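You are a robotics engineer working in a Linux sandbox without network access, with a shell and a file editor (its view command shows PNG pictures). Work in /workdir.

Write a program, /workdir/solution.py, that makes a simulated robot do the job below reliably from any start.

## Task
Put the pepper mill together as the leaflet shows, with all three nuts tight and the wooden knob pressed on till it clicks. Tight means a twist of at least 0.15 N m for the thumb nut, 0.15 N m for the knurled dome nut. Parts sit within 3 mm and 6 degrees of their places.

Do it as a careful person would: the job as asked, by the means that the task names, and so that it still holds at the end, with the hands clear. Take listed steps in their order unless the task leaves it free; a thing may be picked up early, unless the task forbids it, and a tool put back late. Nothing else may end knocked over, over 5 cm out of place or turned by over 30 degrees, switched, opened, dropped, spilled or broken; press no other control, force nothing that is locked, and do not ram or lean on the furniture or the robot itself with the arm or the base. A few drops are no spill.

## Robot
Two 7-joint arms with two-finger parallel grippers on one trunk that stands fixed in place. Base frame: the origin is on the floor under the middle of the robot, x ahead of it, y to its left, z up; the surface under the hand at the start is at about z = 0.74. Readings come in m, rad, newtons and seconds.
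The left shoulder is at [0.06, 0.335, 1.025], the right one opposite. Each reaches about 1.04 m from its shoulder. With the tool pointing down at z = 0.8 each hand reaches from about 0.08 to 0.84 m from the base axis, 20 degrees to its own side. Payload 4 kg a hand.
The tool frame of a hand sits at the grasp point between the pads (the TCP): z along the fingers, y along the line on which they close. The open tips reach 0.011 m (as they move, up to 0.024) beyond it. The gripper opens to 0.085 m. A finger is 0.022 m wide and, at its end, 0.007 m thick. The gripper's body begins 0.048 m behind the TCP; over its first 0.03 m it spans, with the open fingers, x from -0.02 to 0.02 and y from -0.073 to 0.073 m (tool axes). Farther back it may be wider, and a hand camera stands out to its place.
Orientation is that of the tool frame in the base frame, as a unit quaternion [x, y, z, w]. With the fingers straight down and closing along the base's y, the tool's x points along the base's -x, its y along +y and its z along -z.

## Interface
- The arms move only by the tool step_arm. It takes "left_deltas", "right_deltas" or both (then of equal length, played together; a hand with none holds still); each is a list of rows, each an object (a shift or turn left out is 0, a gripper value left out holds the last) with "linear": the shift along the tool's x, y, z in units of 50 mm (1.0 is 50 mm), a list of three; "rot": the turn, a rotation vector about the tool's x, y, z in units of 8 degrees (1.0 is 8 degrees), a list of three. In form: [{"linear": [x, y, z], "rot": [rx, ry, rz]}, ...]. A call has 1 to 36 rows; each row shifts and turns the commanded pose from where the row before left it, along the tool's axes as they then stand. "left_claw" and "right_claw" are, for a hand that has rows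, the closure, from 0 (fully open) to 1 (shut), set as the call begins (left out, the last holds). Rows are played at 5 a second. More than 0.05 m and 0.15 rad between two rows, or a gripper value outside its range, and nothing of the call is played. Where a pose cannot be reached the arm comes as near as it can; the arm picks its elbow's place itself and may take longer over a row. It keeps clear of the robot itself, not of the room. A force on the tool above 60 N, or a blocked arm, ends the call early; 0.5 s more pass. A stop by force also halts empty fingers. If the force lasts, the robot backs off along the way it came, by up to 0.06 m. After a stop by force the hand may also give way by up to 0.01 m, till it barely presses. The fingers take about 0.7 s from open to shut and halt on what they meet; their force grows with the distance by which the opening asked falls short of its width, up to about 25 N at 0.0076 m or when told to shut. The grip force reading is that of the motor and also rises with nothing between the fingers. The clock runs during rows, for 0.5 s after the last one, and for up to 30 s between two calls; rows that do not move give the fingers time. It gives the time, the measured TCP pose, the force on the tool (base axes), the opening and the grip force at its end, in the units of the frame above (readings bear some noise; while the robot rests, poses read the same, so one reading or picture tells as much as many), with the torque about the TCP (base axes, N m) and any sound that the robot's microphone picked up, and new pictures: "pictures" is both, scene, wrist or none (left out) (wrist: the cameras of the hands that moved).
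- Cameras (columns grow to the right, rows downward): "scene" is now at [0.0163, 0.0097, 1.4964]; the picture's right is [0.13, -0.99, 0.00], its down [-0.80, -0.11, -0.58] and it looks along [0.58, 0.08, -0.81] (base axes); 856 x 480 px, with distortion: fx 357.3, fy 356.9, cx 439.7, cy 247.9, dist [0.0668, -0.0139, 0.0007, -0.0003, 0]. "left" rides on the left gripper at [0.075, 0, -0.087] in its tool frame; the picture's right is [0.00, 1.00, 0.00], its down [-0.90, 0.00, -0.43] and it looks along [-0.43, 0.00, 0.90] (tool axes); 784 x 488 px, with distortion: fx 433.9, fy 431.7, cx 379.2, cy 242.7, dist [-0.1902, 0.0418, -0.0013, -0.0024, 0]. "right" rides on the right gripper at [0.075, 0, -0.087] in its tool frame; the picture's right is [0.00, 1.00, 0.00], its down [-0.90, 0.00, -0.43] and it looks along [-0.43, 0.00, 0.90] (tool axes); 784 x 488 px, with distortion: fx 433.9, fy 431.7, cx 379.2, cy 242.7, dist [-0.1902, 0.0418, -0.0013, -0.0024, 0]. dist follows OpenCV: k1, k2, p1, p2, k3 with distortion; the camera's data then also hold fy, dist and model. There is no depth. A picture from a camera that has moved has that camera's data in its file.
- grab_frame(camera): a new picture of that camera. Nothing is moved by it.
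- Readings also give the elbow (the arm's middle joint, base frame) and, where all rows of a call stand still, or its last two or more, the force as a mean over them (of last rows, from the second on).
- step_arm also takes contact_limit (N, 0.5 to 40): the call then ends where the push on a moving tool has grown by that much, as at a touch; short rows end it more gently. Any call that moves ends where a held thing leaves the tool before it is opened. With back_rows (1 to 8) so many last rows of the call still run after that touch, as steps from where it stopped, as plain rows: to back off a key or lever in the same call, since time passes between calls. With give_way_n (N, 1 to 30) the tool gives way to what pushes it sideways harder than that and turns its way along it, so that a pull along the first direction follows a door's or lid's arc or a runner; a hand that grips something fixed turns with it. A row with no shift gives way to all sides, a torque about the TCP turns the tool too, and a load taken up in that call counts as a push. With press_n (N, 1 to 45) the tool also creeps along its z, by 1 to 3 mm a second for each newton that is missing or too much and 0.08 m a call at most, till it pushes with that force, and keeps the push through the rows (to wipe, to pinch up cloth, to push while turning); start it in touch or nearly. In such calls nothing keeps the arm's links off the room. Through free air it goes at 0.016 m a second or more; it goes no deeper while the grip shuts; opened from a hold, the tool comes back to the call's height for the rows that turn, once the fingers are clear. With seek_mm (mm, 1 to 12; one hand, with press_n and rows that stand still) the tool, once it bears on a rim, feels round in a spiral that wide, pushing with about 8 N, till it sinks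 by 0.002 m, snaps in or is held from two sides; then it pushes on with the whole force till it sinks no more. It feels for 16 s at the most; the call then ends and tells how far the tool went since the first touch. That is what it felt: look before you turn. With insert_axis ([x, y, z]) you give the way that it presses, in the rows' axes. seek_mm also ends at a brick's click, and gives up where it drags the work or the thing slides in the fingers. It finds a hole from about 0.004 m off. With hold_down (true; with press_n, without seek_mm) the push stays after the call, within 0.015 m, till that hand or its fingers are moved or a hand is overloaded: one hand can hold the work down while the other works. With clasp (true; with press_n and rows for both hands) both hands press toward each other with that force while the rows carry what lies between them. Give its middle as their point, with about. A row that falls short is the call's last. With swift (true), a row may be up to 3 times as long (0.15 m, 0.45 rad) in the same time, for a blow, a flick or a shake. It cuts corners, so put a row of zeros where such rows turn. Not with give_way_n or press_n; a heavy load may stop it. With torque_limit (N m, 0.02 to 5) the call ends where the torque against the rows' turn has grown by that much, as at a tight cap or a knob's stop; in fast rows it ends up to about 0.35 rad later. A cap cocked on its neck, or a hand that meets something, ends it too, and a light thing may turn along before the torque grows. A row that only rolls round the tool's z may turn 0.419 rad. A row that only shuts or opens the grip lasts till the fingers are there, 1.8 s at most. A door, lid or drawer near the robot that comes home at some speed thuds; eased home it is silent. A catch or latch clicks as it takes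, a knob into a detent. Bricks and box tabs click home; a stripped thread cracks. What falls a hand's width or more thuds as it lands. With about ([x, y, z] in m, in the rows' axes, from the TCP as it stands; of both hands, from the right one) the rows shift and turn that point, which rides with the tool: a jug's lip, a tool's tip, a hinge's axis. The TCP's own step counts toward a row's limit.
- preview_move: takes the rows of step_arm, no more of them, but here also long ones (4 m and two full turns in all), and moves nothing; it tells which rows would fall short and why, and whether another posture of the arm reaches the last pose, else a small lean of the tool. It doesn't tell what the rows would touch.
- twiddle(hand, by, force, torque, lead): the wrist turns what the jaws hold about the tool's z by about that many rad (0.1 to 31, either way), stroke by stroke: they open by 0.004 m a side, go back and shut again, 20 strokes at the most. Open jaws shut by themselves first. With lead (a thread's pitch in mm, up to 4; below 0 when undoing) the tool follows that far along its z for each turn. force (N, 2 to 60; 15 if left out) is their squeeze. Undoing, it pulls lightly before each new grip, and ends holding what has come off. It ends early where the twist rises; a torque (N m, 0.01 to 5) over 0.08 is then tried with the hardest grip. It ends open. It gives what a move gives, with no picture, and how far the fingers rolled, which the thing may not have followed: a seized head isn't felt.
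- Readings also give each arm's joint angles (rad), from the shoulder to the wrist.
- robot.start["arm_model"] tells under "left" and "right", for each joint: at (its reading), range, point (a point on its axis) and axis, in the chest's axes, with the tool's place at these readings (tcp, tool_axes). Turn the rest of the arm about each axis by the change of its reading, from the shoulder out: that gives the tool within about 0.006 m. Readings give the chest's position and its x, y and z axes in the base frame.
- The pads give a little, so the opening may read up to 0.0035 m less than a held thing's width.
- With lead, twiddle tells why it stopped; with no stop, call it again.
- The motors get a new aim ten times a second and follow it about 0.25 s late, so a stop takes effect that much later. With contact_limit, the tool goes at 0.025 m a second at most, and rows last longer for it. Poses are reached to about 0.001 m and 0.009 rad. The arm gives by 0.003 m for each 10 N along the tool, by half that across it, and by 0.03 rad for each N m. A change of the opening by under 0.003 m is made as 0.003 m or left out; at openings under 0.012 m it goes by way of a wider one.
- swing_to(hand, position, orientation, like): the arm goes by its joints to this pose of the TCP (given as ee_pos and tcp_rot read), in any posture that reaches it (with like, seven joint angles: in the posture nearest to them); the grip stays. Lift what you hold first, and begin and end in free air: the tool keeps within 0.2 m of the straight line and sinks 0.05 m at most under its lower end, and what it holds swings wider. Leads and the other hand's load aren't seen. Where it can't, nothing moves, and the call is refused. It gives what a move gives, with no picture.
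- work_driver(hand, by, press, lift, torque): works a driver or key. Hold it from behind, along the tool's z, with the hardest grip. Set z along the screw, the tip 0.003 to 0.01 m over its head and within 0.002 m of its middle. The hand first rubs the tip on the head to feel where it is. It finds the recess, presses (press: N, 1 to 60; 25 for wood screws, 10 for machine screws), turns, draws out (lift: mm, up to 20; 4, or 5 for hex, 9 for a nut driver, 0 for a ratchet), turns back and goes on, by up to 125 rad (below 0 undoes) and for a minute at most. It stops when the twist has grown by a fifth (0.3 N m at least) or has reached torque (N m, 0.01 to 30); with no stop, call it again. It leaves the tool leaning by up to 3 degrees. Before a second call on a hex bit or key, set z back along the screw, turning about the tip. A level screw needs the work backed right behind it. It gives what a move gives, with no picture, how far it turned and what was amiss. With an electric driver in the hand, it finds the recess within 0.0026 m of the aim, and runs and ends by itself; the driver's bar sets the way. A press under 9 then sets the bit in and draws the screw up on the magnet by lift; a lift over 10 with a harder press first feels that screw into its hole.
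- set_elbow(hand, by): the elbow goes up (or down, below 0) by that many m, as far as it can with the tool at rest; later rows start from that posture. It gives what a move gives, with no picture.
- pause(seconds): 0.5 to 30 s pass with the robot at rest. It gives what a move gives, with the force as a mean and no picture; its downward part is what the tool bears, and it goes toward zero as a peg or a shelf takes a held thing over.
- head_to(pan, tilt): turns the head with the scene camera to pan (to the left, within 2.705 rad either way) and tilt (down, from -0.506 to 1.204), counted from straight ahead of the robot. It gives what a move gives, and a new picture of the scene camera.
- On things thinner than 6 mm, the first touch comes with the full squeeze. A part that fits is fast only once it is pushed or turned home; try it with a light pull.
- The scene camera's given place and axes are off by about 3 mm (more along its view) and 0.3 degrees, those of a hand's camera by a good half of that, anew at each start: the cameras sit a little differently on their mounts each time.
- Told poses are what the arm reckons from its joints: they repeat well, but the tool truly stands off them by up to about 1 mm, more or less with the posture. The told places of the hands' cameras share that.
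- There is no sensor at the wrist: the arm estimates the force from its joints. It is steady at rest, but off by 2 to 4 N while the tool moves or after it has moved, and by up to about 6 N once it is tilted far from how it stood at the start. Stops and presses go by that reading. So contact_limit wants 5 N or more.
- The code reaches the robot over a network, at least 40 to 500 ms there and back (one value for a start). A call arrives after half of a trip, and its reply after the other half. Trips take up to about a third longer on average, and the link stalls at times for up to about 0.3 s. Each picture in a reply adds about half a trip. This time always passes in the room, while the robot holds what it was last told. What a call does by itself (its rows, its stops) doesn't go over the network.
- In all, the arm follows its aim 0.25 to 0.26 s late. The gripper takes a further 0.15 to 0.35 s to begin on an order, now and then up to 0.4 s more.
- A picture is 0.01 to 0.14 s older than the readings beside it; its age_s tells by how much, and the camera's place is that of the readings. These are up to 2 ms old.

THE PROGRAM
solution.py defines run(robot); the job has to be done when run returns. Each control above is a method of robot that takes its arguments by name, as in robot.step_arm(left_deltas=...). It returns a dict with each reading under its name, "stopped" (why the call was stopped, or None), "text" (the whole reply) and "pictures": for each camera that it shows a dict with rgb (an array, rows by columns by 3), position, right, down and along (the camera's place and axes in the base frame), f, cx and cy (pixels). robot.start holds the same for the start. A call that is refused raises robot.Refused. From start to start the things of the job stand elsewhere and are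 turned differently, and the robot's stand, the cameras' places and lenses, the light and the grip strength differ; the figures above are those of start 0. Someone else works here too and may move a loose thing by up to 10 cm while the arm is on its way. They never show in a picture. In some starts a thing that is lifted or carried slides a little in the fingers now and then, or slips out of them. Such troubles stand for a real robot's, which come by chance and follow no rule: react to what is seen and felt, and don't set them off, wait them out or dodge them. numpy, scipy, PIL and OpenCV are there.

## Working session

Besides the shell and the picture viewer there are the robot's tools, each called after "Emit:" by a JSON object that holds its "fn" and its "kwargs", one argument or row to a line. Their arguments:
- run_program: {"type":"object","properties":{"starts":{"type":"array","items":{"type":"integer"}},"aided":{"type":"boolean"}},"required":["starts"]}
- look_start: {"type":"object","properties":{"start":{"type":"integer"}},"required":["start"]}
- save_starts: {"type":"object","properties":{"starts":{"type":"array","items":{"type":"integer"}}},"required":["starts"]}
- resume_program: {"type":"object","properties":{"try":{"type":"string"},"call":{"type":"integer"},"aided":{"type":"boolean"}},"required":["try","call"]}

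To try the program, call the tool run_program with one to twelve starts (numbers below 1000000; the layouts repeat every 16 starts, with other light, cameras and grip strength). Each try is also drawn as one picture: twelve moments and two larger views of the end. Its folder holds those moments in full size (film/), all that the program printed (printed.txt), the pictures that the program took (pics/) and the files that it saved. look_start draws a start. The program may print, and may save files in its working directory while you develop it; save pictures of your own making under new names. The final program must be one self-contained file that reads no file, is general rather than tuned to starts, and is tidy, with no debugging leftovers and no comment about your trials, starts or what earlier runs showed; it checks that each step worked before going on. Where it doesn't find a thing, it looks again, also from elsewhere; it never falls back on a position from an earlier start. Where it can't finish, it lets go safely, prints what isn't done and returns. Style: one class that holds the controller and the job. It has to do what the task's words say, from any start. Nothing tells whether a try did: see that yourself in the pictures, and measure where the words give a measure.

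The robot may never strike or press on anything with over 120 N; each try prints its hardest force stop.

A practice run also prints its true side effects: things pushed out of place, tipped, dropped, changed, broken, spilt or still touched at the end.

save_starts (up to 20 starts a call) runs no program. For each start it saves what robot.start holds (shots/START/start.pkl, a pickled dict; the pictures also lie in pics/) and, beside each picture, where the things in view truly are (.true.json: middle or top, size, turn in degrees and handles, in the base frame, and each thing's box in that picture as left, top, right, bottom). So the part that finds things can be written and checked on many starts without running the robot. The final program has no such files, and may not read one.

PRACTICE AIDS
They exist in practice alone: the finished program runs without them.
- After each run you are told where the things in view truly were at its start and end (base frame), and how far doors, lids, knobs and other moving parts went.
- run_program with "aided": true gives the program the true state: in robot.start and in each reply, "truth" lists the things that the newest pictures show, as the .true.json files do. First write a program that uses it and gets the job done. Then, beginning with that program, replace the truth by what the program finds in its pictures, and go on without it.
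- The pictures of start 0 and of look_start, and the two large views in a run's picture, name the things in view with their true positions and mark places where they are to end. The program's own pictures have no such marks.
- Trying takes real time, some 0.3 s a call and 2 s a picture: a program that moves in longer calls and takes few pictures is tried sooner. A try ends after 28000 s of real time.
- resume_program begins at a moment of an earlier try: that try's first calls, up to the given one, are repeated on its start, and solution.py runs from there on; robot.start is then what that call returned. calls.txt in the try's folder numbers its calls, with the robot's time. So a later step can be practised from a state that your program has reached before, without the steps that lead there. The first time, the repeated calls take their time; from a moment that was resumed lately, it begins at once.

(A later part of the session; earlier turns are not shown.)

```bash
cd /workdir; cat src/k_control.py
```

```text
# ---------------------------------------------------------------- the controller and the job

OPEN = 85.0
PARKED = {hand: placed(pointing_down(-70 * SIDE[hand]), (430, 600 * SIDE[hand], 1040)) for hand in HANDS}
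PARKED_JOINTS = (-35, 22, 0, 80, 0, 80, -73)
SWINGS = list(product(((0, 0, 0), (0, -200, 120), (150, 0, 150), (-150, 100, 100)), (0, 70, -70)))  # off PARKED
FIELD = (620, 50), (360, 580)
RIVALS = {"nut": "bush", "bush": "nut"}  # parts that look alike
FAINT = ("cone", "dome")  # parts that are looked for last, as other things may pass for them
ATTEMPTS = 8
TORQUE = 0.25  # N m; well over what the nuts need to be tight


class MillBuilder:
    """Drives both arms and puts the pepper mill together. A step that fails raises RuntimeError."""

    def __init__(self, robot):
        self.robot = robot
        self.state = dict(robot.start)
        self.aim = {hand: self.tool(hand) for hand in HANDS}
        chest = np.array(robot.start["chest position"]) * 1000
        self.shoulder = {hand: chest + np.array(robot.start["arm_model"][hand]["point"][1]) * 1000 for hand in HANDS}
        self.mount = {hand: np.eye(4) for hand in HANDS}  # how each camera truly sits
        self.tint = {}  # the table's hue in each camera
        self.surveys = 0
        self.case = None
        self.case_lost = False
        self.watcher = None  # the watching camera's last pose, as told and as measured
        self.fixtures = []  # (kind, pose) of what stays on the table
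        self.clutter = np.zeros((0, 3))
        self.loose = []  # the parts that lie about, each with its kind and pose
        self.refuted = []  # sightings that a close look did not bear out
        self.held = None
        self.fitted = {}  # for each step's part, its pose in the case's frame
        self.clicked = False
        self.attempt = 0

    # ------------------------------------------------------------ readings

    def note(self, reply):
        self.state.update(reply)
        self.clicked |= any(sound in str(reply.get("heard")) for sound in ("click", "snap"))
        return reply

    def tool(self, hand):
        return pose(np.array(self.state[hand + "_ee_pos"]) * 1000,
                    Rotation.from_quat(self.state[hand + "_tcp_rot"]).as_matrix())

    def gap(self, hand):
        return self.state[hand + "_finger_gap"] * 1000

    def grasps(self, hand):
        return self.gap(hand) > 1.2 and self.state[hand + "_gripper_force"] > 6

    def holds(self, hand, width):
        return self.grasps(hand) and width - 4.5 < self.gap(hand) < width + 3.5

    def is_flipped(self, hand):
        """Whether the arm's shoulder or wrist has gone over to the posture in which it has little reach."""
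        swivel, shoulder, _, _, forearm, wrist, _ = np.degrees(self.state[hand + "_joint angles"])
        return shoulder < 0 or wrist < 0 or abs(swivel) > 100 or abs(forearm) > 120

    def free_hands(self):
        return [hand for hand in HANDS if not self.held or self.held.hand != hand]

    def look(self, hand, screens=()):
        """A new view from the hand's camera, in which the grippers and the screens hide things."""
        view = make_view(self.note(self.robot.grab_frame(camera=hand))["pictures"][hand], self.mount[hand])
        view.screens = [*((gripper(self.gap(each)), self.tool(each)) for each in HANDS), *screens]
        view.tool = self.tool(hand)
        view.n = self.robot.n  #D
        if hand in self.tint:
            balance(view, self.tint[hand])
        return view

    def calibrate(self, hand, views):
        """Finds how the hand's camera truly sits, from the finger pads in its pictures, and its tint."""
        pads, told = pad_edges(self.gap(hand)), inverse(views[0].tool) @ views[0].told
        own = [SimpleNamespace(**{**vars(view), "T": told, "screens": []}) for view in views]
        sideways = grid((5, 5, 0), 0.2) @ told[:3, :3].T
        trials = [(sweep(own, pads, pose(depth * told[:3, 2]), sideways, 1, most=200), depth)
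                  for depth in np.arange(-4, 4.1, 0.8)]
        _, scores, depth = best((scores.max(), scores, depth) for scores, depth in trials)
        tool = refine(own, pads, pose(depth * told[:3, 2] + sideways[scores.argmax()]),
                      (2, 2, 2, 0.15, 0.15, 0.15), (2, 1.5, 1.5))
        self.mount[hand] = inverse(told) @ inverse(tool) @ told
        tones = np.concatenate([table_tones(view) for view in views])
        self.tint[hand] = np.median(tones[tones[:, 1] > np.percentile(tones[:, 1], 45)], 0)[:2]
        self.say("calibrate", hand, support(own, pads, tool), self.mount[hand][:3, 3], self.tint[hand])  #D
        for view in views:
            view.T = view.told @ self.mount[hand]
            balance(view, self.tint[hand])

    # ------------------------------------------------------------ what stands where

    def mill(self):
        """The case and what is fitted to it, as (kind, pose) pairs; the shaft upright, as the parts draw it."""
        if self.case is None:
            return []
        fitted = {name: STEPS[name].seat if name == "shaft" else T for name, T in self.fitted.items()}
        return [("case", self.case), *((STEPS[name].kind, self.case @ T) for name, T in fitted.items())]

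    def screens(self, mill=True):
        """The tall things, as (shape, pose) pairs."""
        tall = [(kind, T) for kind, T in self.fixtures if kind in ("leaflet", "holder")]
        return [(SHAPES[kind], T) for kind, T in tall + (self.mill() if mill else [])]

    def ground(self, without=None, extra=()):
        """The terrain of all known things but one, and of the extra sets of points."""
        things = [*self.fixtures, *self.mill(), *((part.kind, part.T) for part in self.loose if part is not without)]
        skins = [carry(T, SHAPES[kind].skin[:, 0]) for kind, T in things]
        return terrain(np.concatenate([self.clutter, *extra, *skins]))

    def sunk(self, kind, T):
        """How deep a part at T would reach into the table, a board or a rib."""
        skin = carry(T, SHAPES[kind].skin[:, 0])
        depths = [0.0, TABLE - skin[:, 2].min()]
        for name, place in self.fixtures:
            if name in ("board", "rib"):
                corner, points = SHAPES[name].skin[:, 0].max(0), carry(inverse(place), skin)
                depths.extend(corner[2] - points[(abs(points) < corner - 3)[:, :2].all(1), 2])
        return max(depths)

    def taken(self, parts):
        """What no loose thing can share its place with, as (kind, pose) pairs."""
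        firm = [(kind, T) for kind, T in self.fixtures if kind in ("leaflet", "holder", "rib")]
        return [*firm, ("case", self.case), *((part.kind, part.T) for part in parts)]

    # ------------------------------------------------------------ moving

    def effort(self, hand, poses):
        """A cost for each pose: nothing where it is easy for the arm, and large where it is out of reach."""
        stretch, bend, roll = posture(hand, self.shoulder[hand], poses)
        strain = np.max([0 * bend, (stretch - 670) / 52, (330 - stretch) / 60, (bend - 100) / 13, (35 - bend) / 20,
                         (abs(roll - 180) - 135) / 29], 0)
        return 2 * strain ** 2 + 100 * (strain > 0.92)

    def path(self, hand, goals, pace=48.0, turn_pace=8.5):
        """Poses a row apart through the goals; the hand rolls the way its wrist allows."""
        T, poses = self.aim[hand], []
        roll = 180 - np.degrees(self.state[hand + "_joint angles"][6])
        for goal in goals:
            (lean0, yaw0), (lean1, yaw1) = lean_and_yaw(T), lean_and_yaw(goal)
            short, ways = wrapped(yaw1 - yaw0), []
            far = abs(short) > 12 or norm(goal[:2, 3] - T[:2, 3]) > 100 or norm(lean1 - lean0) > 20
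            for spin in (short, short - np.copysign(360, short))[:1 + far]:
                count = 1 + int(max(norm(goal[:3, 3] - T[:3, 3]) / pace, (abs(spin) + norm(lean1 - lean0)) / turn_pace))
                way = [placed(turn(lean0 + t * (lean1 - lean0)) @ pointing_down(yaw0 + t * spin),
                              T[:3, 3] + t * (goal[:3, 3] - T[:3, 3])) for t in np.arange(1, count + 1) / count]
                end = np.unwrap([roll, *posture(hand, self.shoulder[hand], way)[2]], period=360)[-1]
                ways.append((-abs(end - 180), end, way))
            _, roll, way = best(ways)
            poses += way
            T = goal
        return poses

    def play(self, paths, openings=None, **options):
        """Runs the hands along their paths; returns the last reply."""
        length = max(map(len, paths.values()))
        for first in range(0, length, 36):
            orders, aims = {}, dict(self.aim)
            for hand, poses in paths.items():
                rows = orders[hand + "_deltas"] = []
                for i in range(first, min(length, first + 36)):
                    goal = poses[i] if i < len(poses) else aims[hand]
                    delta, aims[hand] = inverse(aims[hand]) @ goal, goal
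                    rows.append({"linear": (delta[:3, 3] / 50).tolist(), "rot": (turn_vector(delta) / 8).tolist()})
                if openings and hand in openings:
                    orders[hand + "_claw"] = float(np.clip(1 - openings[hand] / OPEN, 0, 1))
            reply = self.note(self.robot.step_arm(**orders, **options))
            short = [hand for hand in paths if reply["stopped"] or not self.is_at(hand, aims[hand])]
            self.aim = aims | {hand: self.tool(hand) for hand in short}
            if short:
                break
        return reply

    def is_at(self, hand, T, slack=1.0):
        miss = inverse(T) @ self.tool(hand)
        return norm(miss[:3, 3]) < 5 * slack and norm(turn_vector(miss)) < 2.5 * slack

    def go(self, hand, *goals, pace=15.0, **options):
        return self.play({hand: self.path(hand, goals, pace)}, **options)

    def set_fingers(self, hand, opening):
        self.play({hand: [self.aim[hand]]}, {hand: opening})

    def steer(self, hand, goal, pace=5.0, limit=6.0):
        """Feels its way to the goal, aiming off by what the arm now misses its aim by."""
        aim, tool = self.aim[hand], self.tool(hand)
        goal = placed(aim @ inverse(tool) @ goal, goal[:3, 3] + np.clip(aim[:3, 3] - tool[:3, 3], -2, 2))
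        return self.play({hand: self.path(hand, [goal], pace, 2.0)}, contact_limit=limit)

    def route(self, hand, goal, opening, ground):
        """A path on the straight way to the goal that rises over all things; a load is carried low and slowly."""
        body, loaded = gripper_points(round(opening)), hand not in self.free_hands()
        pace = 32 if loaded else 48
        way = np.array([self.aim[hand], *self.path(hand, [goal], 0.85 * pace)])
        heights = way[:, 2, 3].copy()
        if loaded:
            s = SHAPES[self.held.part.kind]
            load = carry(self.held.T, s.skin[::9, 0])
            body = np.r_[body, np.c_[load, np.full(len(load), 3 + s.middle[2] / 2)]]
            heights[1:-1] = heights.min()
        needs = way[:, 2, 3] + intrusion(ground, body, way)[:, -1] + 16
        runs = np.linalg.norm(way[:, :2, 3] - way[0, :2, 3], axis=1)
        way[:, 2, 3] = arched(np.maximum(heights, needs), runs)
        return self.path(hand, [way[0], *way, way[-1], goal], pace)

    def travel(self, goals, openings=None, exact=True):
        """Takes the hands through free air to their goals; an arm that has flipped is put right first."""
        ground = self.ground()
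        widths = {hand: self.gap(hand) for hand in HANDS} | (openings or {})
        for slack in (1, 1 if exact else 6):
            goals = {hand: goal for hand, goal in goals.items()
                     if not self.is_at(hand, goal, slack) or abs(widths[hand] - self.gap(hand)) > 4}
            if not goals:
                return
            for hand, goal in goals.items():
                if self.is_flipped(hand) and goal is not PARKED[hand]:
                    self.park(hand)
            reply = self.play({hand: self.route(hand, goal, widths[hand], ground) for hand, goal in goals.items()},
                              openings)
            if reply["stopped"]:
                raise RuntimeError(reply["stopped"])
        if exact and not all(self.is_at(hand, goal, 2.0) for hand, goal in goals.items()):
            raise RuntimeError("an arm fell short of its goal")

    def park(self, *hands):
        """Takes the hands out of the way, in their arms' usual posture."""
        self.travel({hand: PARKED[hand] for hand in hands}, exact=False)
        for hand in filter(self.is_flipped, hands):
            self.unflip(hand)

    def unflip(self, hand):
        """Lifts the hand, with its wrist rolled off its stop, and swings the arm back by any way that is found."""
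        for x, y in ((0, 0), (0, 60), (60, 0), (-60, -60)):
            T, roll = self.aim[hand], np.degrees(self.state[hand + "_joint angles"][6]) / 2
            if T[2, 3] < TABLE + 270:
                self.go(hand, moved(T, (x, y * SIDE[hand], TABLE + 300 - T[2, 3])) @ turn(Z * roll), pace=30)
        for offset, yaw in SWINGS:
            if self.is_flipped(hand) and self.tool(hand)[2, 3] > TABLE + 230:
                T = moved(PARKED[hand], np.multiply(offset, (1, SIDE[hand], 1))) @ turn(Z * yaw * SIDE[hand])
                with suppress(self.robot.Refused):
                    self.note(self.robot.swing_to(hand=hand, position=(T[:3, 3] / 1000).tolist(),
                                                  orientation=Rotation.from_matrix(T[:3, :3]).as_quat().tolist(),
                                                  like=np.radians((*PARKED_JOINTS[:6], PARKED_JOINTS[6] - yaw)).tolist()))
                    self.aim[hand] = self.tool(hand)

    def bring(self, hand, goal, opening=None):
        """Takes one hand to its goal, with the other out of its way."""
        self.park(OTHER[hand])
        self.travel({hand: goal}, None if opening is None else {hand: opening})

    def let_go(self, hand, width, distance=40):
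        """Opens the fingers round what they hold and draws them off it."""
        self.set_fingers(hand, width + SPARE)
        self.go(hand, moved(self.aim[hand], distance * way_out(self.aim[hand])), pace=10)
```

```bash
cd /workdir; cat src/m_job.py; cat src/z_run.py
```

```text
    # ------------------------------------------------------------ fitting the parts

    def watch(self, hand, spot, beside):
        """Brings the hand's camera to see a spot of the mill, clear of the other hand at the poses beside.

        It looks past the posts and slantwise to the other hand's fingers, from elsewhere at each attempt.
        """
        gap, target = self.gap(OTHER[hand]), carry(self.case, (*spot[:2], np.clip(spot[2] + 40, 0, 135)))
        ground = self.ground(extra=[carry(T, gripper_points(round(gap + SPARE))[:, :3]) + 50 * Z for T in beside])
        screens = [*self.screens(mill=spot[2] < BEARING_TOP), (gripper(gap), beside[0])]
        probes = carry(self.case, spot + grid((8, 8, 4), 4))
        options = np.array(list(product((240, 280, 330), range(-80, 81, 10), (48, 62, 72))))
        yaws = options[:, 1] - 90 * SIDE[hand]
        poses = np.array([eye_pose(target, distance, yaw, tilt) for (distance, _, tilt), yaw in zip(options, yaws)])
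        sights = np.array([heading(yaw) for yaw in yaws])
        costs = self.effort(hand, poses) + abs(options - (240, 0, 62)) @ (1 / 100, 1 / 400, 1 / 40)
        costs += 100 * (intrusion(ground, gripper_points(OPEN), poses)[:, -1] > 0)
        costs += 6 * np.maximum(0, 0.5 - abs(sights @ self.case[:3, 1]))
        costs += 3 * abs(abs(sights @ beside[0][:3, 1]) - (0.65, 0.45, 0.8)[self.attempt % 3])
        costs += [4 * hidden(screens, probes, carry(T, CAMERA)) for T in poses]
        self.say("watch", hand, options[costs.argmin()], costs.min(), abs(sights[costs.argmin()] @ np.c_[self.case[:3, 1], beside[0][:3, 1]]))  #D
        self.travel({hand: poses[costs.argmin()]}, {hand: OPEN}, exact=False)
        self.watcher = None

    def gauge(self, hand, name):
        """Measures with both cameras where the case stands and how the step's part sits, held or fitted.

        Returns the part's pose in the case's frame.
        """
        own, watcher = (self.look(each, self.screens(mill=False)) for each in (hand, OTHER[hand]))
        case, tool, held = levelled(self.case, TABLE), self.tool(hand), self.held
        fresh = self.watcher is None or not np.allclose(self.watcher[0], watcher.told, atol=0.5)
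        if not fresh:
            watcher.T = self.watcher[1] @ inverse(self.watcher[0]) @ watcher.told
        guides = ("crank", "shaft") if held and SHAFT_TIP in STEPS[name].ledges else ("crank",)
        names = [other for other in self.fitted if other in guides or other == name]
        if "shaft" in guides:
            self.fitted["shaft"] = in_bearing(self.fitted["shaft"], self.fitted)
        things = [(mill_shape(tuple(other for other in self.fitted if other not in names)), case, shift(z=50), "case")]
        for other in names:
            freedom = "bushed" if other == "shaft" and "bush" in self.fitted else other
            things.append((SHAPES[STEPS[other].kind], case @ self.fitted[other], shift(y=50 * (other == "drawer")),
                           freedom if freedom in FREEDOMS else "resting"))
        if held:
            self.check_grip()
            T = squeezed(held.pinch, held.T)
            things.append((SHAPES[held.part.kind], tool @ T, inverse(T) @ shift(z=18), "taken" if fresh else "held"))
        poses, supports = gauged(own, watcher, things, fresh)
        self.trace_gauge(name, [own, watcher], things, poses, supports, names)  #D
        self.case_lost = supports[0] < 0.3
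        if self.case_lost:
            raise RuntimeError("the case is no longer where it was")
        if supports[-1 if held else 1 + names.index(name)] < 0.22:
            raise RuntimeError(f"the {name} is not where it should be")
        self.case, self.watcher = poses[0], (watcher.told, watcher.T)
        self.fitted.update({other: inverse(self.case) @ T for other, T in zip(names, poses[1:])})
        if held:
            held.T = inverse(tool) @ poses[-1]
            return self.carried()
        return self.fitted[name]

    def carried(self):
        """The held part's pose in the case's frame."""
        return inverse(self.case) @ self.tool(self.held.hand) @ self.held.T @ inverse(self.held.spin)

    def carrying(self, T):
        """The tool's pose that has the held part at the pose T in the case's frame."""
        return self.case @ T @ self.held.spin @ inverse(self.held.T)

    def track(self, name, z, ledge=None):
        """The part's pose in the case's frame at the height z on its way over a ledge."""
        seat = STEPS[name].seat
        if name == "knob":
            crank = self.fitted["crank"]
            return crank @ shift(CRANK_ARM, 0, z - STEPS["crank"].seat[2, 3])
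        if ledge not in ON_SHAFT:
            return placed(seat, (*seat[:2, 3], z))
        shaft = self.fitted["shaft"]
        yaw = wrapped(bearing(shaft[:3, 0]), 90) if name == "crank" else 0
        return shift(*carry(shaft, Z * (ledge - shaft[2, 3]))[:2], z) @ turn(Z * yaw)

    def entry(self, name):
        """The pose in the case's frame from which the part is brought to its seat."""
        if name == "drawer":
            return DRAWER_OUT
        top = PIN_TOP if "crank" in self.fitted else SHAFT_TIP if "shaft" in self.fitted else POST_TOP
        return placed(STEPS[name].seat, (*STEPS[name].seat[:2, 3], top + 14))

    def sits(self, name, T):
        """Whether the pose in the case's frame is on the part's track, and far enough along it."""
        step = STEPS[name]
        if name == "drawer":
            return abs(T[0, 3]) < 12 and DRAWER_OUT[1, 3] + 25 < T[1, 3] < 0 and angle(T[:3, 1], Y) < 16
        aside = norm(T[:2, 3] - self.track(name, T[2, 3])[:2, 3])
        return aside < 4.5 and step.seat[2, 3] - 6 < T[2, 3] < step.deep and angle(T[:3, 2], Z) < 14

    def approach(self, name):
        """The part's pose in the base frame where it is hardest to reach, and the stroke from there."""
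        ends = (DRAWER_OUT, DRAWER_HALF_IN) if name == "drawer" else (STEPS[name].seat, self.entry(name))
        goal, other_end = self.case @ ends
        return goal, (other_end - goal)[:3, 3]

    def fetch(self, name):
        """Takes the step's part in a grip that suits its seat, by way of the table where there is none."""
        kind = STEPS[name].kind
        for _ in range(4):
            part, views = self.find(kind)
            if self.sits(name, inverse(self.case) @ part.T):
                self.forget(part)
                self.fitted[name] = inverse(self.case) @ part.T
                return
            goal, stroke = self.approach(name)
            choice = self.plan(part, spun(kind, goal), stroke)
            if choice:
                self.take(part, views, choice)
                self.held.spin = inverse(goal) @ choice.goal
                return
            if not self.relay(part, views):
                self.make_room(part)
        raise RuntimeError(f"no grip on the {name} suits its seat")

    def replan(self, name):
        """Chooses anew how the held part is to be turned on its seat; False if its hand cannot take it there."""
        held, (goal, stroke) = self.held, self.approach(name)
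        goals = spun(held.part.kind, goal)
        poses = goals @ inverse(held.T)
        costs = self.hardship(poses, stroke, fingers(held.pinch.width), self.ground())[HANDS.index(held.hand)]
        held.spin = inverse(goal) @ goals[(costs + self.handiness(held.hand, poses)).argmin()]
        return costs.min() < 20

    def clear_lane(self):
        """Moves aside the parts that lie in the drawer's way."""
        def in_the_way(part):
            return in_lane(self.case, carry(part.T, SHAPES[part.kind].skin[:, 0]), 12).any()

        for part in [part for part in self.loose if part.kind != "drawer" and in_the_way(part)]:
            views = self.inspect(part)
            if views and in_the_way(part) and not self.relay(part, views):
                raise RuntimeError(f"the {part.kind} lies in the drawer's way")

    def slide_in(self):
        """Slides the held drawer half way in.

        A case that is shoved along turns if the drawer has met a jamb, and which way tells the side;
        if it does not turn, the drawer is tried higher or lower.
        """
        hand, stops, rises, x = self.held.hand, list(DRAWER_STOPS), list(DRAWER_RISES), 0.0

        def slide(y, pace, rise):
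            self.steer(hand, self.carrying(shift(x, y, DRAWER_OUT[2, 3] + rise)), pace, 7)

        slide(DRAWER_OUT[1, 3], 5, 2)
        y = self.gauge(hand, "drawer")[1, 3]
        for _ in range(len(stops) + 5):
            before = self.case
            for goal in (y, y + 1.5, stops[0]):
                slide(goal, 3, rises[0])
            y, shove = self.gauge(hand, "drawer")[1, 3], inverse(before) @ self.case
            caught, swerve = y < stops[0] - 2.5, bearing(shove[:3, 0])
            if y > DRAWER_STOPS[1 if caught else -1] - 2.5:
                return
            if not caught:
                stops.pop(0)
            elif abs(swerve) > max(0.5, 0.22 * shove[1, 3]):
                x -= np.copysign(2.0, swerve)
            else:
                rises.append(rises.pop(0))
            y -= 6 * caught
        raise RuntimeError("the drawer did not go in")

    def pass_ledge(self, name, ledge):
        """Lowers the held part past a ledge; where it catches, it is lifted and tried a little aside."""
        hand, step = self.held.hand, STEPS[name]
        probes = PROBES[:8] + TWISTS if (name, ledge) == ("crank", SQUARE_TOP) else PROBES
        for tries, (x, y, yaw) in enumerate(probes):
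            def lower(z, pace, aside=shift(x, y) @ turn(Z * yaw)):
                return self.steer(hand, self.carrying(self.track(name, z, ledge) @ aside), pace)

            if tries or ledge not in (SQUARE_TOP, SQUARE_FOOT):
                lower(ledge + 6.5, 5)
                if tries < 2 or tries % 3 == 0:
                    self.gauge(hand, name)
                lower(ledge + 4.5, 3)
            lower(ledge + 2.2, 3)
            lower(ledge - 5.5, 1.2)
            self.check_grip()
            z = self.carried()[2, 3]
            self.say("ledge", name, ledge, "try", tries, self.carried()[:3, 3], self.track(name, z, ledge)[:2, 3])  #D
            if z < ledge - 2.3:
                if yaw:
                    self.fitted["shaft"] = self.fitted["shaft"] @ turn(Z * yaw)
                return
            if z > ledge + 6 and tries:
                break
        raise RuntimeError(f"the {step.kind} caught on its way down")

    def lower(self, name):
        """Lowers the held part until it bears on its seat, or on the thread or pin above that."""
        hand, step = self.held.hand, STEPS[name]
        for ledge in step.ledges:
            self.pass_ledge(name, ledge)
        for _ in range(2):
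            for z, pace in ((step.seat[2, 3] + 4, 3), (step.seat[2, 3] - 3, 1.2)):
                if self.carried()[2, 3] > z + 1:
                    here = self.carried()
                    self.steer(hand, self.carrying(placed(here, (*here[:2, 3], z))), pace)
            self.check_grip()
            if self.sits(name, self.carried()) or self.sits(name, self.gauge(hand, name)):
                return
        if not step.seat[2, 3] - 6 < self.carried()[2, 3] < step.ledges[-1] - 6:
            raise RuntimeError(f"the {name} did not come down to its seat")

    def swing_crank(self, hand, yaw):
        """Turns the crank, by what the hand holds of it, from this yaw to the case's right."""
        if abs(yaw) > 0.7:
            arc = np.linspace(0, -yaw, 2 + int(abs(yaw) / 3))[1:]
            self.play({hand: [about(self.case, turn(Z * a)) @ self.aim[hand] for a in arc]}, contact_limit=10)
            self.fitted.update({name: turn(Z * -yaw) @ T for name, T in self.fitted.items() if name in MOVING})

    def press(self, hand, depth):
        """Presses the knob down by the depth, harder each time, until it clicks."""
        home = moved(self.tool(hand), -depth * Z)
        for force in (20, 28, 38):
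            if not self.clicked:
                self.go(hand, moved(home, -Z * (1.5 + force / 3)), pace=0.8, contact_limit=force)
                self.say("press", force, (self.tool(hand) - home)[:3, 3], self.clicked)  #D

    def fit(self, name):
        """Brings the held part to its seat, lets go of it and checks that it stays there."""
        hand, step, part = self.held.hand, STEPS[name], self.held.part
        entry, self.clicked = self.entry(name), False
        if name == "drawer":
            target, stations = (0, -68, 28), (DRAWER_OUT, DRAWER_HALF_IN)
        else:
            target = (*step.seat[:2, 3], step.ledges[0] + 4)
            stations = (placed(entry, (*target[:2], target[2] + 4)), entry, step.seat)
        for _ in range(2):
            expected = self.held.T
            self.bring(hand, self.carrying(moved(entry, 30 * Z * (name == "drawer"))))
            self.watch(OTHER[hand], target, [self.carrying(T) for T in stations])
            self.gauge(hand, name)
            if norm(turn_vector(inverse(expected) @ self.held.T)) < 10:
                break
        try:
            if name == "drawer":
                self.slide_in()
            else:
                self.lower(name)
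        except RuntimeError:
            back = (entry - self.carried())[:3, 3] * (Y if name == "drawer" else Z)
            self.go(hand, moved(self.aim[hand], self.case[:3, :3] @ back), pace=6)
            raise
        if name == "crank":
            self.swing_crank(hand, bearing(self.carried()[:3, 0]))
        if name == "knob":
            self.swing_crank(hand, bearing(self.carried()[:3, 3]))
            self.press(hand, self.carried()[2, 3] - step.seat[2, 3])
        self.fitted[name] = self.carried()
        self.fitted[name][2, 3] = max(self.fitted[name][2, 3], step.seat[2, 3])
        self.release()
        try:
            if not self.sits(name, self.gauge(hand, name)):
                raise RuntimeError(f"the {name} did not stay on its seat")
        except RuntimeError:
            part.T, part.fallen = self.case @ self.fitted.pop(name), True
            self.loose.append(part)
            raise

    # ------------------------------------------------------------ pushing home and tightening

    def upright_over(self, point, hands=HANDS, yaws=range(0, 360, 15)):
        """The hand and the turn (in the case's frame) with which an upright tool stands best at a point of the mill."""
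        turns = np.array([pointing_down(yaw) for yaw in yaws])
        poses = self.case @ pose(point) @ turns
        costs = np.array([self.effort(hand, poses) + self.handiness(hand, poses)
                          + abs(poses[0, 1, 3] - self.shoulder[hand][1]) / 1000 for hand in hands])
        row, column = np.unravel_index(costs.argmin(), costs.shape)
        return hands[row], turns[column]

    def push_drawer(self, name):
        """Pushes the drawer home by its knob, with the side of the shut fingers."""
        home = STEPS[name].seat[1, 3]
        hand, R = self.upright_over((0, home - 60, 60), yaws=(90, 270))

        def before(y, rise=0):
            return self.case @ placed(R, (0, y - PUSH_OFFSET, 35 + rise))

        self.bring(hand, before(self.fitted[name][1, 3] - 10, 45), 0)
        self.watch(OTHER[hand], (0, -68, 28), [before(-115), before(home), before(home - 60, 35)])
        further = 0
        for _ in range(4):
            y = self.gauge(hand, name)[1, 3]
            if y > home - 1.5:
                return
            further += 0.7 * (home - y) if y > home - 10 else 0
            self.steer(hand, before(y - 10))
            self.steer(hand, before(home - 8), limit=8)
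            self.steer(hand, before(home + min(further, 5)), 2, 8)
            y = (inverse(self.case) @ self.tool(hand))[1, 3] + PUSH_OFFSET
            self.fitted[name] = placed(STEPS[name].seat, (0, y, 8))
            self.go(hand, before(y - 10), before(y - 60, 35))
        raise RuntimeError("the drawer did not go home")

    def hold_crank(self, hand, name):
        """Takes the crank by its pin and holds it level, so that the shaft cannot turn."""
        def pin(crank):
            return carry(self.case @ crank, (CRANK_ARM, 0, 22.5))

        def grip(R):
            return placed(R, pin(self.fitted["crank"]) - (tip_reach(6) - 6) * R[:3, 2])

        options = np.array(list(product(range(135, 226, 15), (55, 65, 75))))
        poses = np.array([grip(self.case @ pointing_down(*option)) for option in options])
        costs = self.effort(hand, poses) + crowding(self.ground(), gripper_points(26), poses)
        R = poses[(costs + abs(options - (180, 65)) @ (1 / 100, 1 / 50)).argmin()]
        self.travel({hand: grip(R) @ shift(z=-45)}, {hand: 26})
        self.gauge(OTHER[hand], name)
        for back in (15, 0):
            self.steer(hand, grip(R) @ shift(z=-back), limit=8)
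        self.set_fingers(hand, 0)
        self.say("pin", self.gap(hand), pin(STEPS["crank"].seat) - pin(self.fitted["crank"]))  #D
        if not self.holds(hand, 6):
            raise RuntimeError("the fingers did not get the crank's pin")
        self.steer(hand, moved(self.tool(hand), pin(STEPS["crank"].seat) - pin(self.fitted["crank"])), 2)
        self.fitted["crank"] = STEPS["crank"].seat

    def hold_case(self, hand):
        """Presses the shut fingers on a corner of the deck at the hand's side, so that the case cannot turn."""
        def toe_on(corner, swerve, pitch):
            R = pointing_down(bearing(-corner) + swerve, pitch)
            return self.case @ placed(R, corner - carry(R, (11, 0, tip_reach(0) - 2)))

        corners = [np.array([-48.0 * SIDE[hand], y, DECK]) for y in (-44, 44)]
        options = list(product(corners, (-40, -20, 0, 20, 40), (38, 45, 52)))
        poses = np.array([toe_on(*option) for option in options])
        costs = self.effort(hand, poses) + crowding(self.ground(), gripper_points(0), shift(z=6) @ poses)
        costs += [abs(swerve) / 100 + abs(pitch - 45) / 50 for _, swerve, pitch in options]
        T = poses[(costs + SIDE[hand] * poses[:, 1, 2]).argmin()]
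        self.say("hold", self.told(T), costs.min())  #D
        self.travel({hand: moved(T, 25 * Z) @ shift(z=-30)}, {hand: 0})
        self.steer(hand, moved(T, 3 * Z), limit=8)
        self.play({hand: [self.aim[hand]] * 10}, press_n=14, insert_axis=(-T[2, :3]).tolist(), hold_down=True)

    def screw_down(self, hand, lowest):
        """Turns the nut between the fingers, no deeper than the height; True once it meets the torque at once."""
        for _ in range(8):
            highest = self.aim[hand][2, 3]
            reply = self.note(self.robot.twiddle(hand=hand, by=31, force=15, torque=TORQUE, lead=1.0))
            self.aim[hand] = self.tool(hand)
            if "torque asked" in (reply["stopped"] or "") and abs(reply.get("fingers rolled", 0)) < 0.5:
                return True
            if "hold nothing" in reply["text"]:
                break
            x, y, z = self.aim[hand][:3, 3]
            if not lowest <= z <= highest + 0.5:
                self.go(hand, placed(self.aim[hand], (x, y, max(lowest, min(z, highest)))))
        return False

    def tighten(self, name):
        """Screws a nut tight while the other hand holds against it, and checks that it is down."""
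        step, dome = STEPS[name], name == "dome nut"
        width, side = PINCHES[step.kind][0].width, "right" if step.seat[0, 3] > 0 else "left"
        hand, R = self.upright_over(step.seat[:3, 3] + 45 * Z, [side])
        helper = OTHER[hand]

        def grip(T, rise=0):
            return self.case @ placed(R, carry(T, 7 * Z) + Z * (tip_reach(width) - 4 + rise))

        def watch():
            beside = [grip(self.fitted[name], 24) @ turn(Z * a) for a in range(0, 360, 30)]
            self.watch(helper, step.seat[:3, 3] + 16 * Z, beside + [moved(T, -30 * Z) for T in beside])

        self.bring(hand, grip(self.fitted[name], 24), width + SPARE)
        if dome:
            self.hold_crank(helper, name)
        else:
            watch()
        T = self.gauge(hand, name)
        for rise in (12, 5, 0):
            self.steer(hand, grip(T, rise), 4, 8)
        if not dome:
            self.hold_case(helper)
        tight = self.screw_down(hand, grip(step.seat)[2, 3])
        self.fitted[name] = step.seat
        self.let_go(hand, width, 28)
        if not dome:
            self.go(helper, moved(self.tool(helper), 20 * Z), moved(self.tool(helper), 30 * Z) @ shift(z=-40))
            watch()
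        T = self.gauge(hand, name)
        if dome:
            self.set_fingers(helper, 26)
            self.go(helper, self.aim[helper] @ shift(z=-45))
        if not tight or T[2, 3] > step.seat[2, 3] + 3:
            raise RuntimeError(f"the {name} is not tight")

    def press_knob(self, name):
        """Presses on the knob's top with the shut fingers, unless it has clicked home already."""
        if self.clicked:
            return
        hand, R = self.upright_over(STEPS[name].seat[:3, 3] + 60 * Z)

        def over(rise):
            return self.case @ placed(R, carry(self.fitted[name], 34 * Z) + Z * (tip_reach(0) + rise))

        self.bring(hand, over(18), 0)
        self.watch(OTHER[hand], STEPS[name].seat[:3, 3] + 20 * Z, [over(18), over(-10)])
        depth = self.gauge(hand, name)[2, 3] - STEPS[name].seat[2, 3]
        for rise in (8, 2):
            self.steer(hand, over(rise))
        self.press(hand, depth + 2)
        self.go(hand, over(25))
        T = inverse(self.fitted["crank"]) @ self.gauge(hand, name)
        if not self.clicked and T[2, 3] > 9:
            raise RuntimeError("the knob did not click")

    # ------------------------------------------------------------ the job

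    def assemble(self, name):
        """Does one step of the leaflet, going on from wherever an earlier attempt has left it."""
        if self.case is None:
            self.survey()
        if name not in self.fitted and not self.held:
            if name == "drawer":
                self.clear_lane()
            self.fetch(name)
        if self.held:
            self.fit(name)
        finish = {"drawer": self.push_drawer, "nut": self.tighten, "dome": self.tighten, "knob": self.press_knob}
        if STEPS[name].kind in finish:
            finish[STEPS[name].kind](name)
        if name not in MOVING:
            self.fitted[name] = STEPS[name].seat

    def notice_loss(self):
        """Counts a part that has left the fingers among the loose ones again."""
        self.note(self.robot.pause(seconds=1))
        held = self.held
        if held and not self.grasps(held.hand):
            held.part.T = resting(held.part.kind, self.tool(held.hand) @ held.T, TABLE)
            held.part.fallen = True
            self.loose.append(held.part)
            self.held = None

    def clear_hands(self):
        """Puts back what is held and takes both hands away from the work."""
        if self.held:
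            self.set_down(self.held.part.T)
        for hand in HANDS:
            if self.tool(hand)[2, 3] < TABLE + 230:
                if self.grasps(hand):
                    self.set_fingers(hand, self.gap(hand) + SPARE)
                self.steer(hand, moved(self.aim[hand], 40 * way_out(self.aim[hand])), limit=15)
        self.park(*HANDS)

    def recover(self, name):
        """Gets ready for another attempt; a part is taken anew if its grip has failed thrice or no longer suits."""
        self.notice_loss()
        held = self.held
        if held:
            held.setbacks += 1
        if not held or held.setbacks >= 3 or not self.holds(held.hand, held.pinch.width):
            self.clear_hands()
        if self.case_lost:
            self.find_case()
            if self.held and (name == "drawer" or not self.replan(name)):
                self.clear_hands()

    def persist(self, name):
        """Tries a step until it works or the attempts are used up; returns what went wrong last, or None."""
        trouble = None
        for attempt in range(ATTEMPTS):
            self.attempt = attempt
            try:
                if trouble:
                    self.recover(name)
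                self.assemble(name)
                return None
            except (RuntimeError, LookupError, ValueError, self.robot.Refused) as error:
                trouble = error
                self.trace_trouble(name, error)  #D
        return trouble

    def build(self):
        for index, name in enumerate(STEPS):
            if name in self.finished: continue  #D
            self.checkpoint(name)  #D
            trouble = self.persist(name)
            if trouble:
                print(f"Not done: {', '.join(list(STEPS)[index:])} ({trouble}).")
                break
            self.finished.append(name)  #D
        try:
            self.notice_loss()
            self.clear_hands()
        except (RuntimeError, ValueError, self.robot.Refused) as error:
            print(f"The hands could not be taken clear ({error}).")


def run(robot):
    MillBuilder(robot).build()
```

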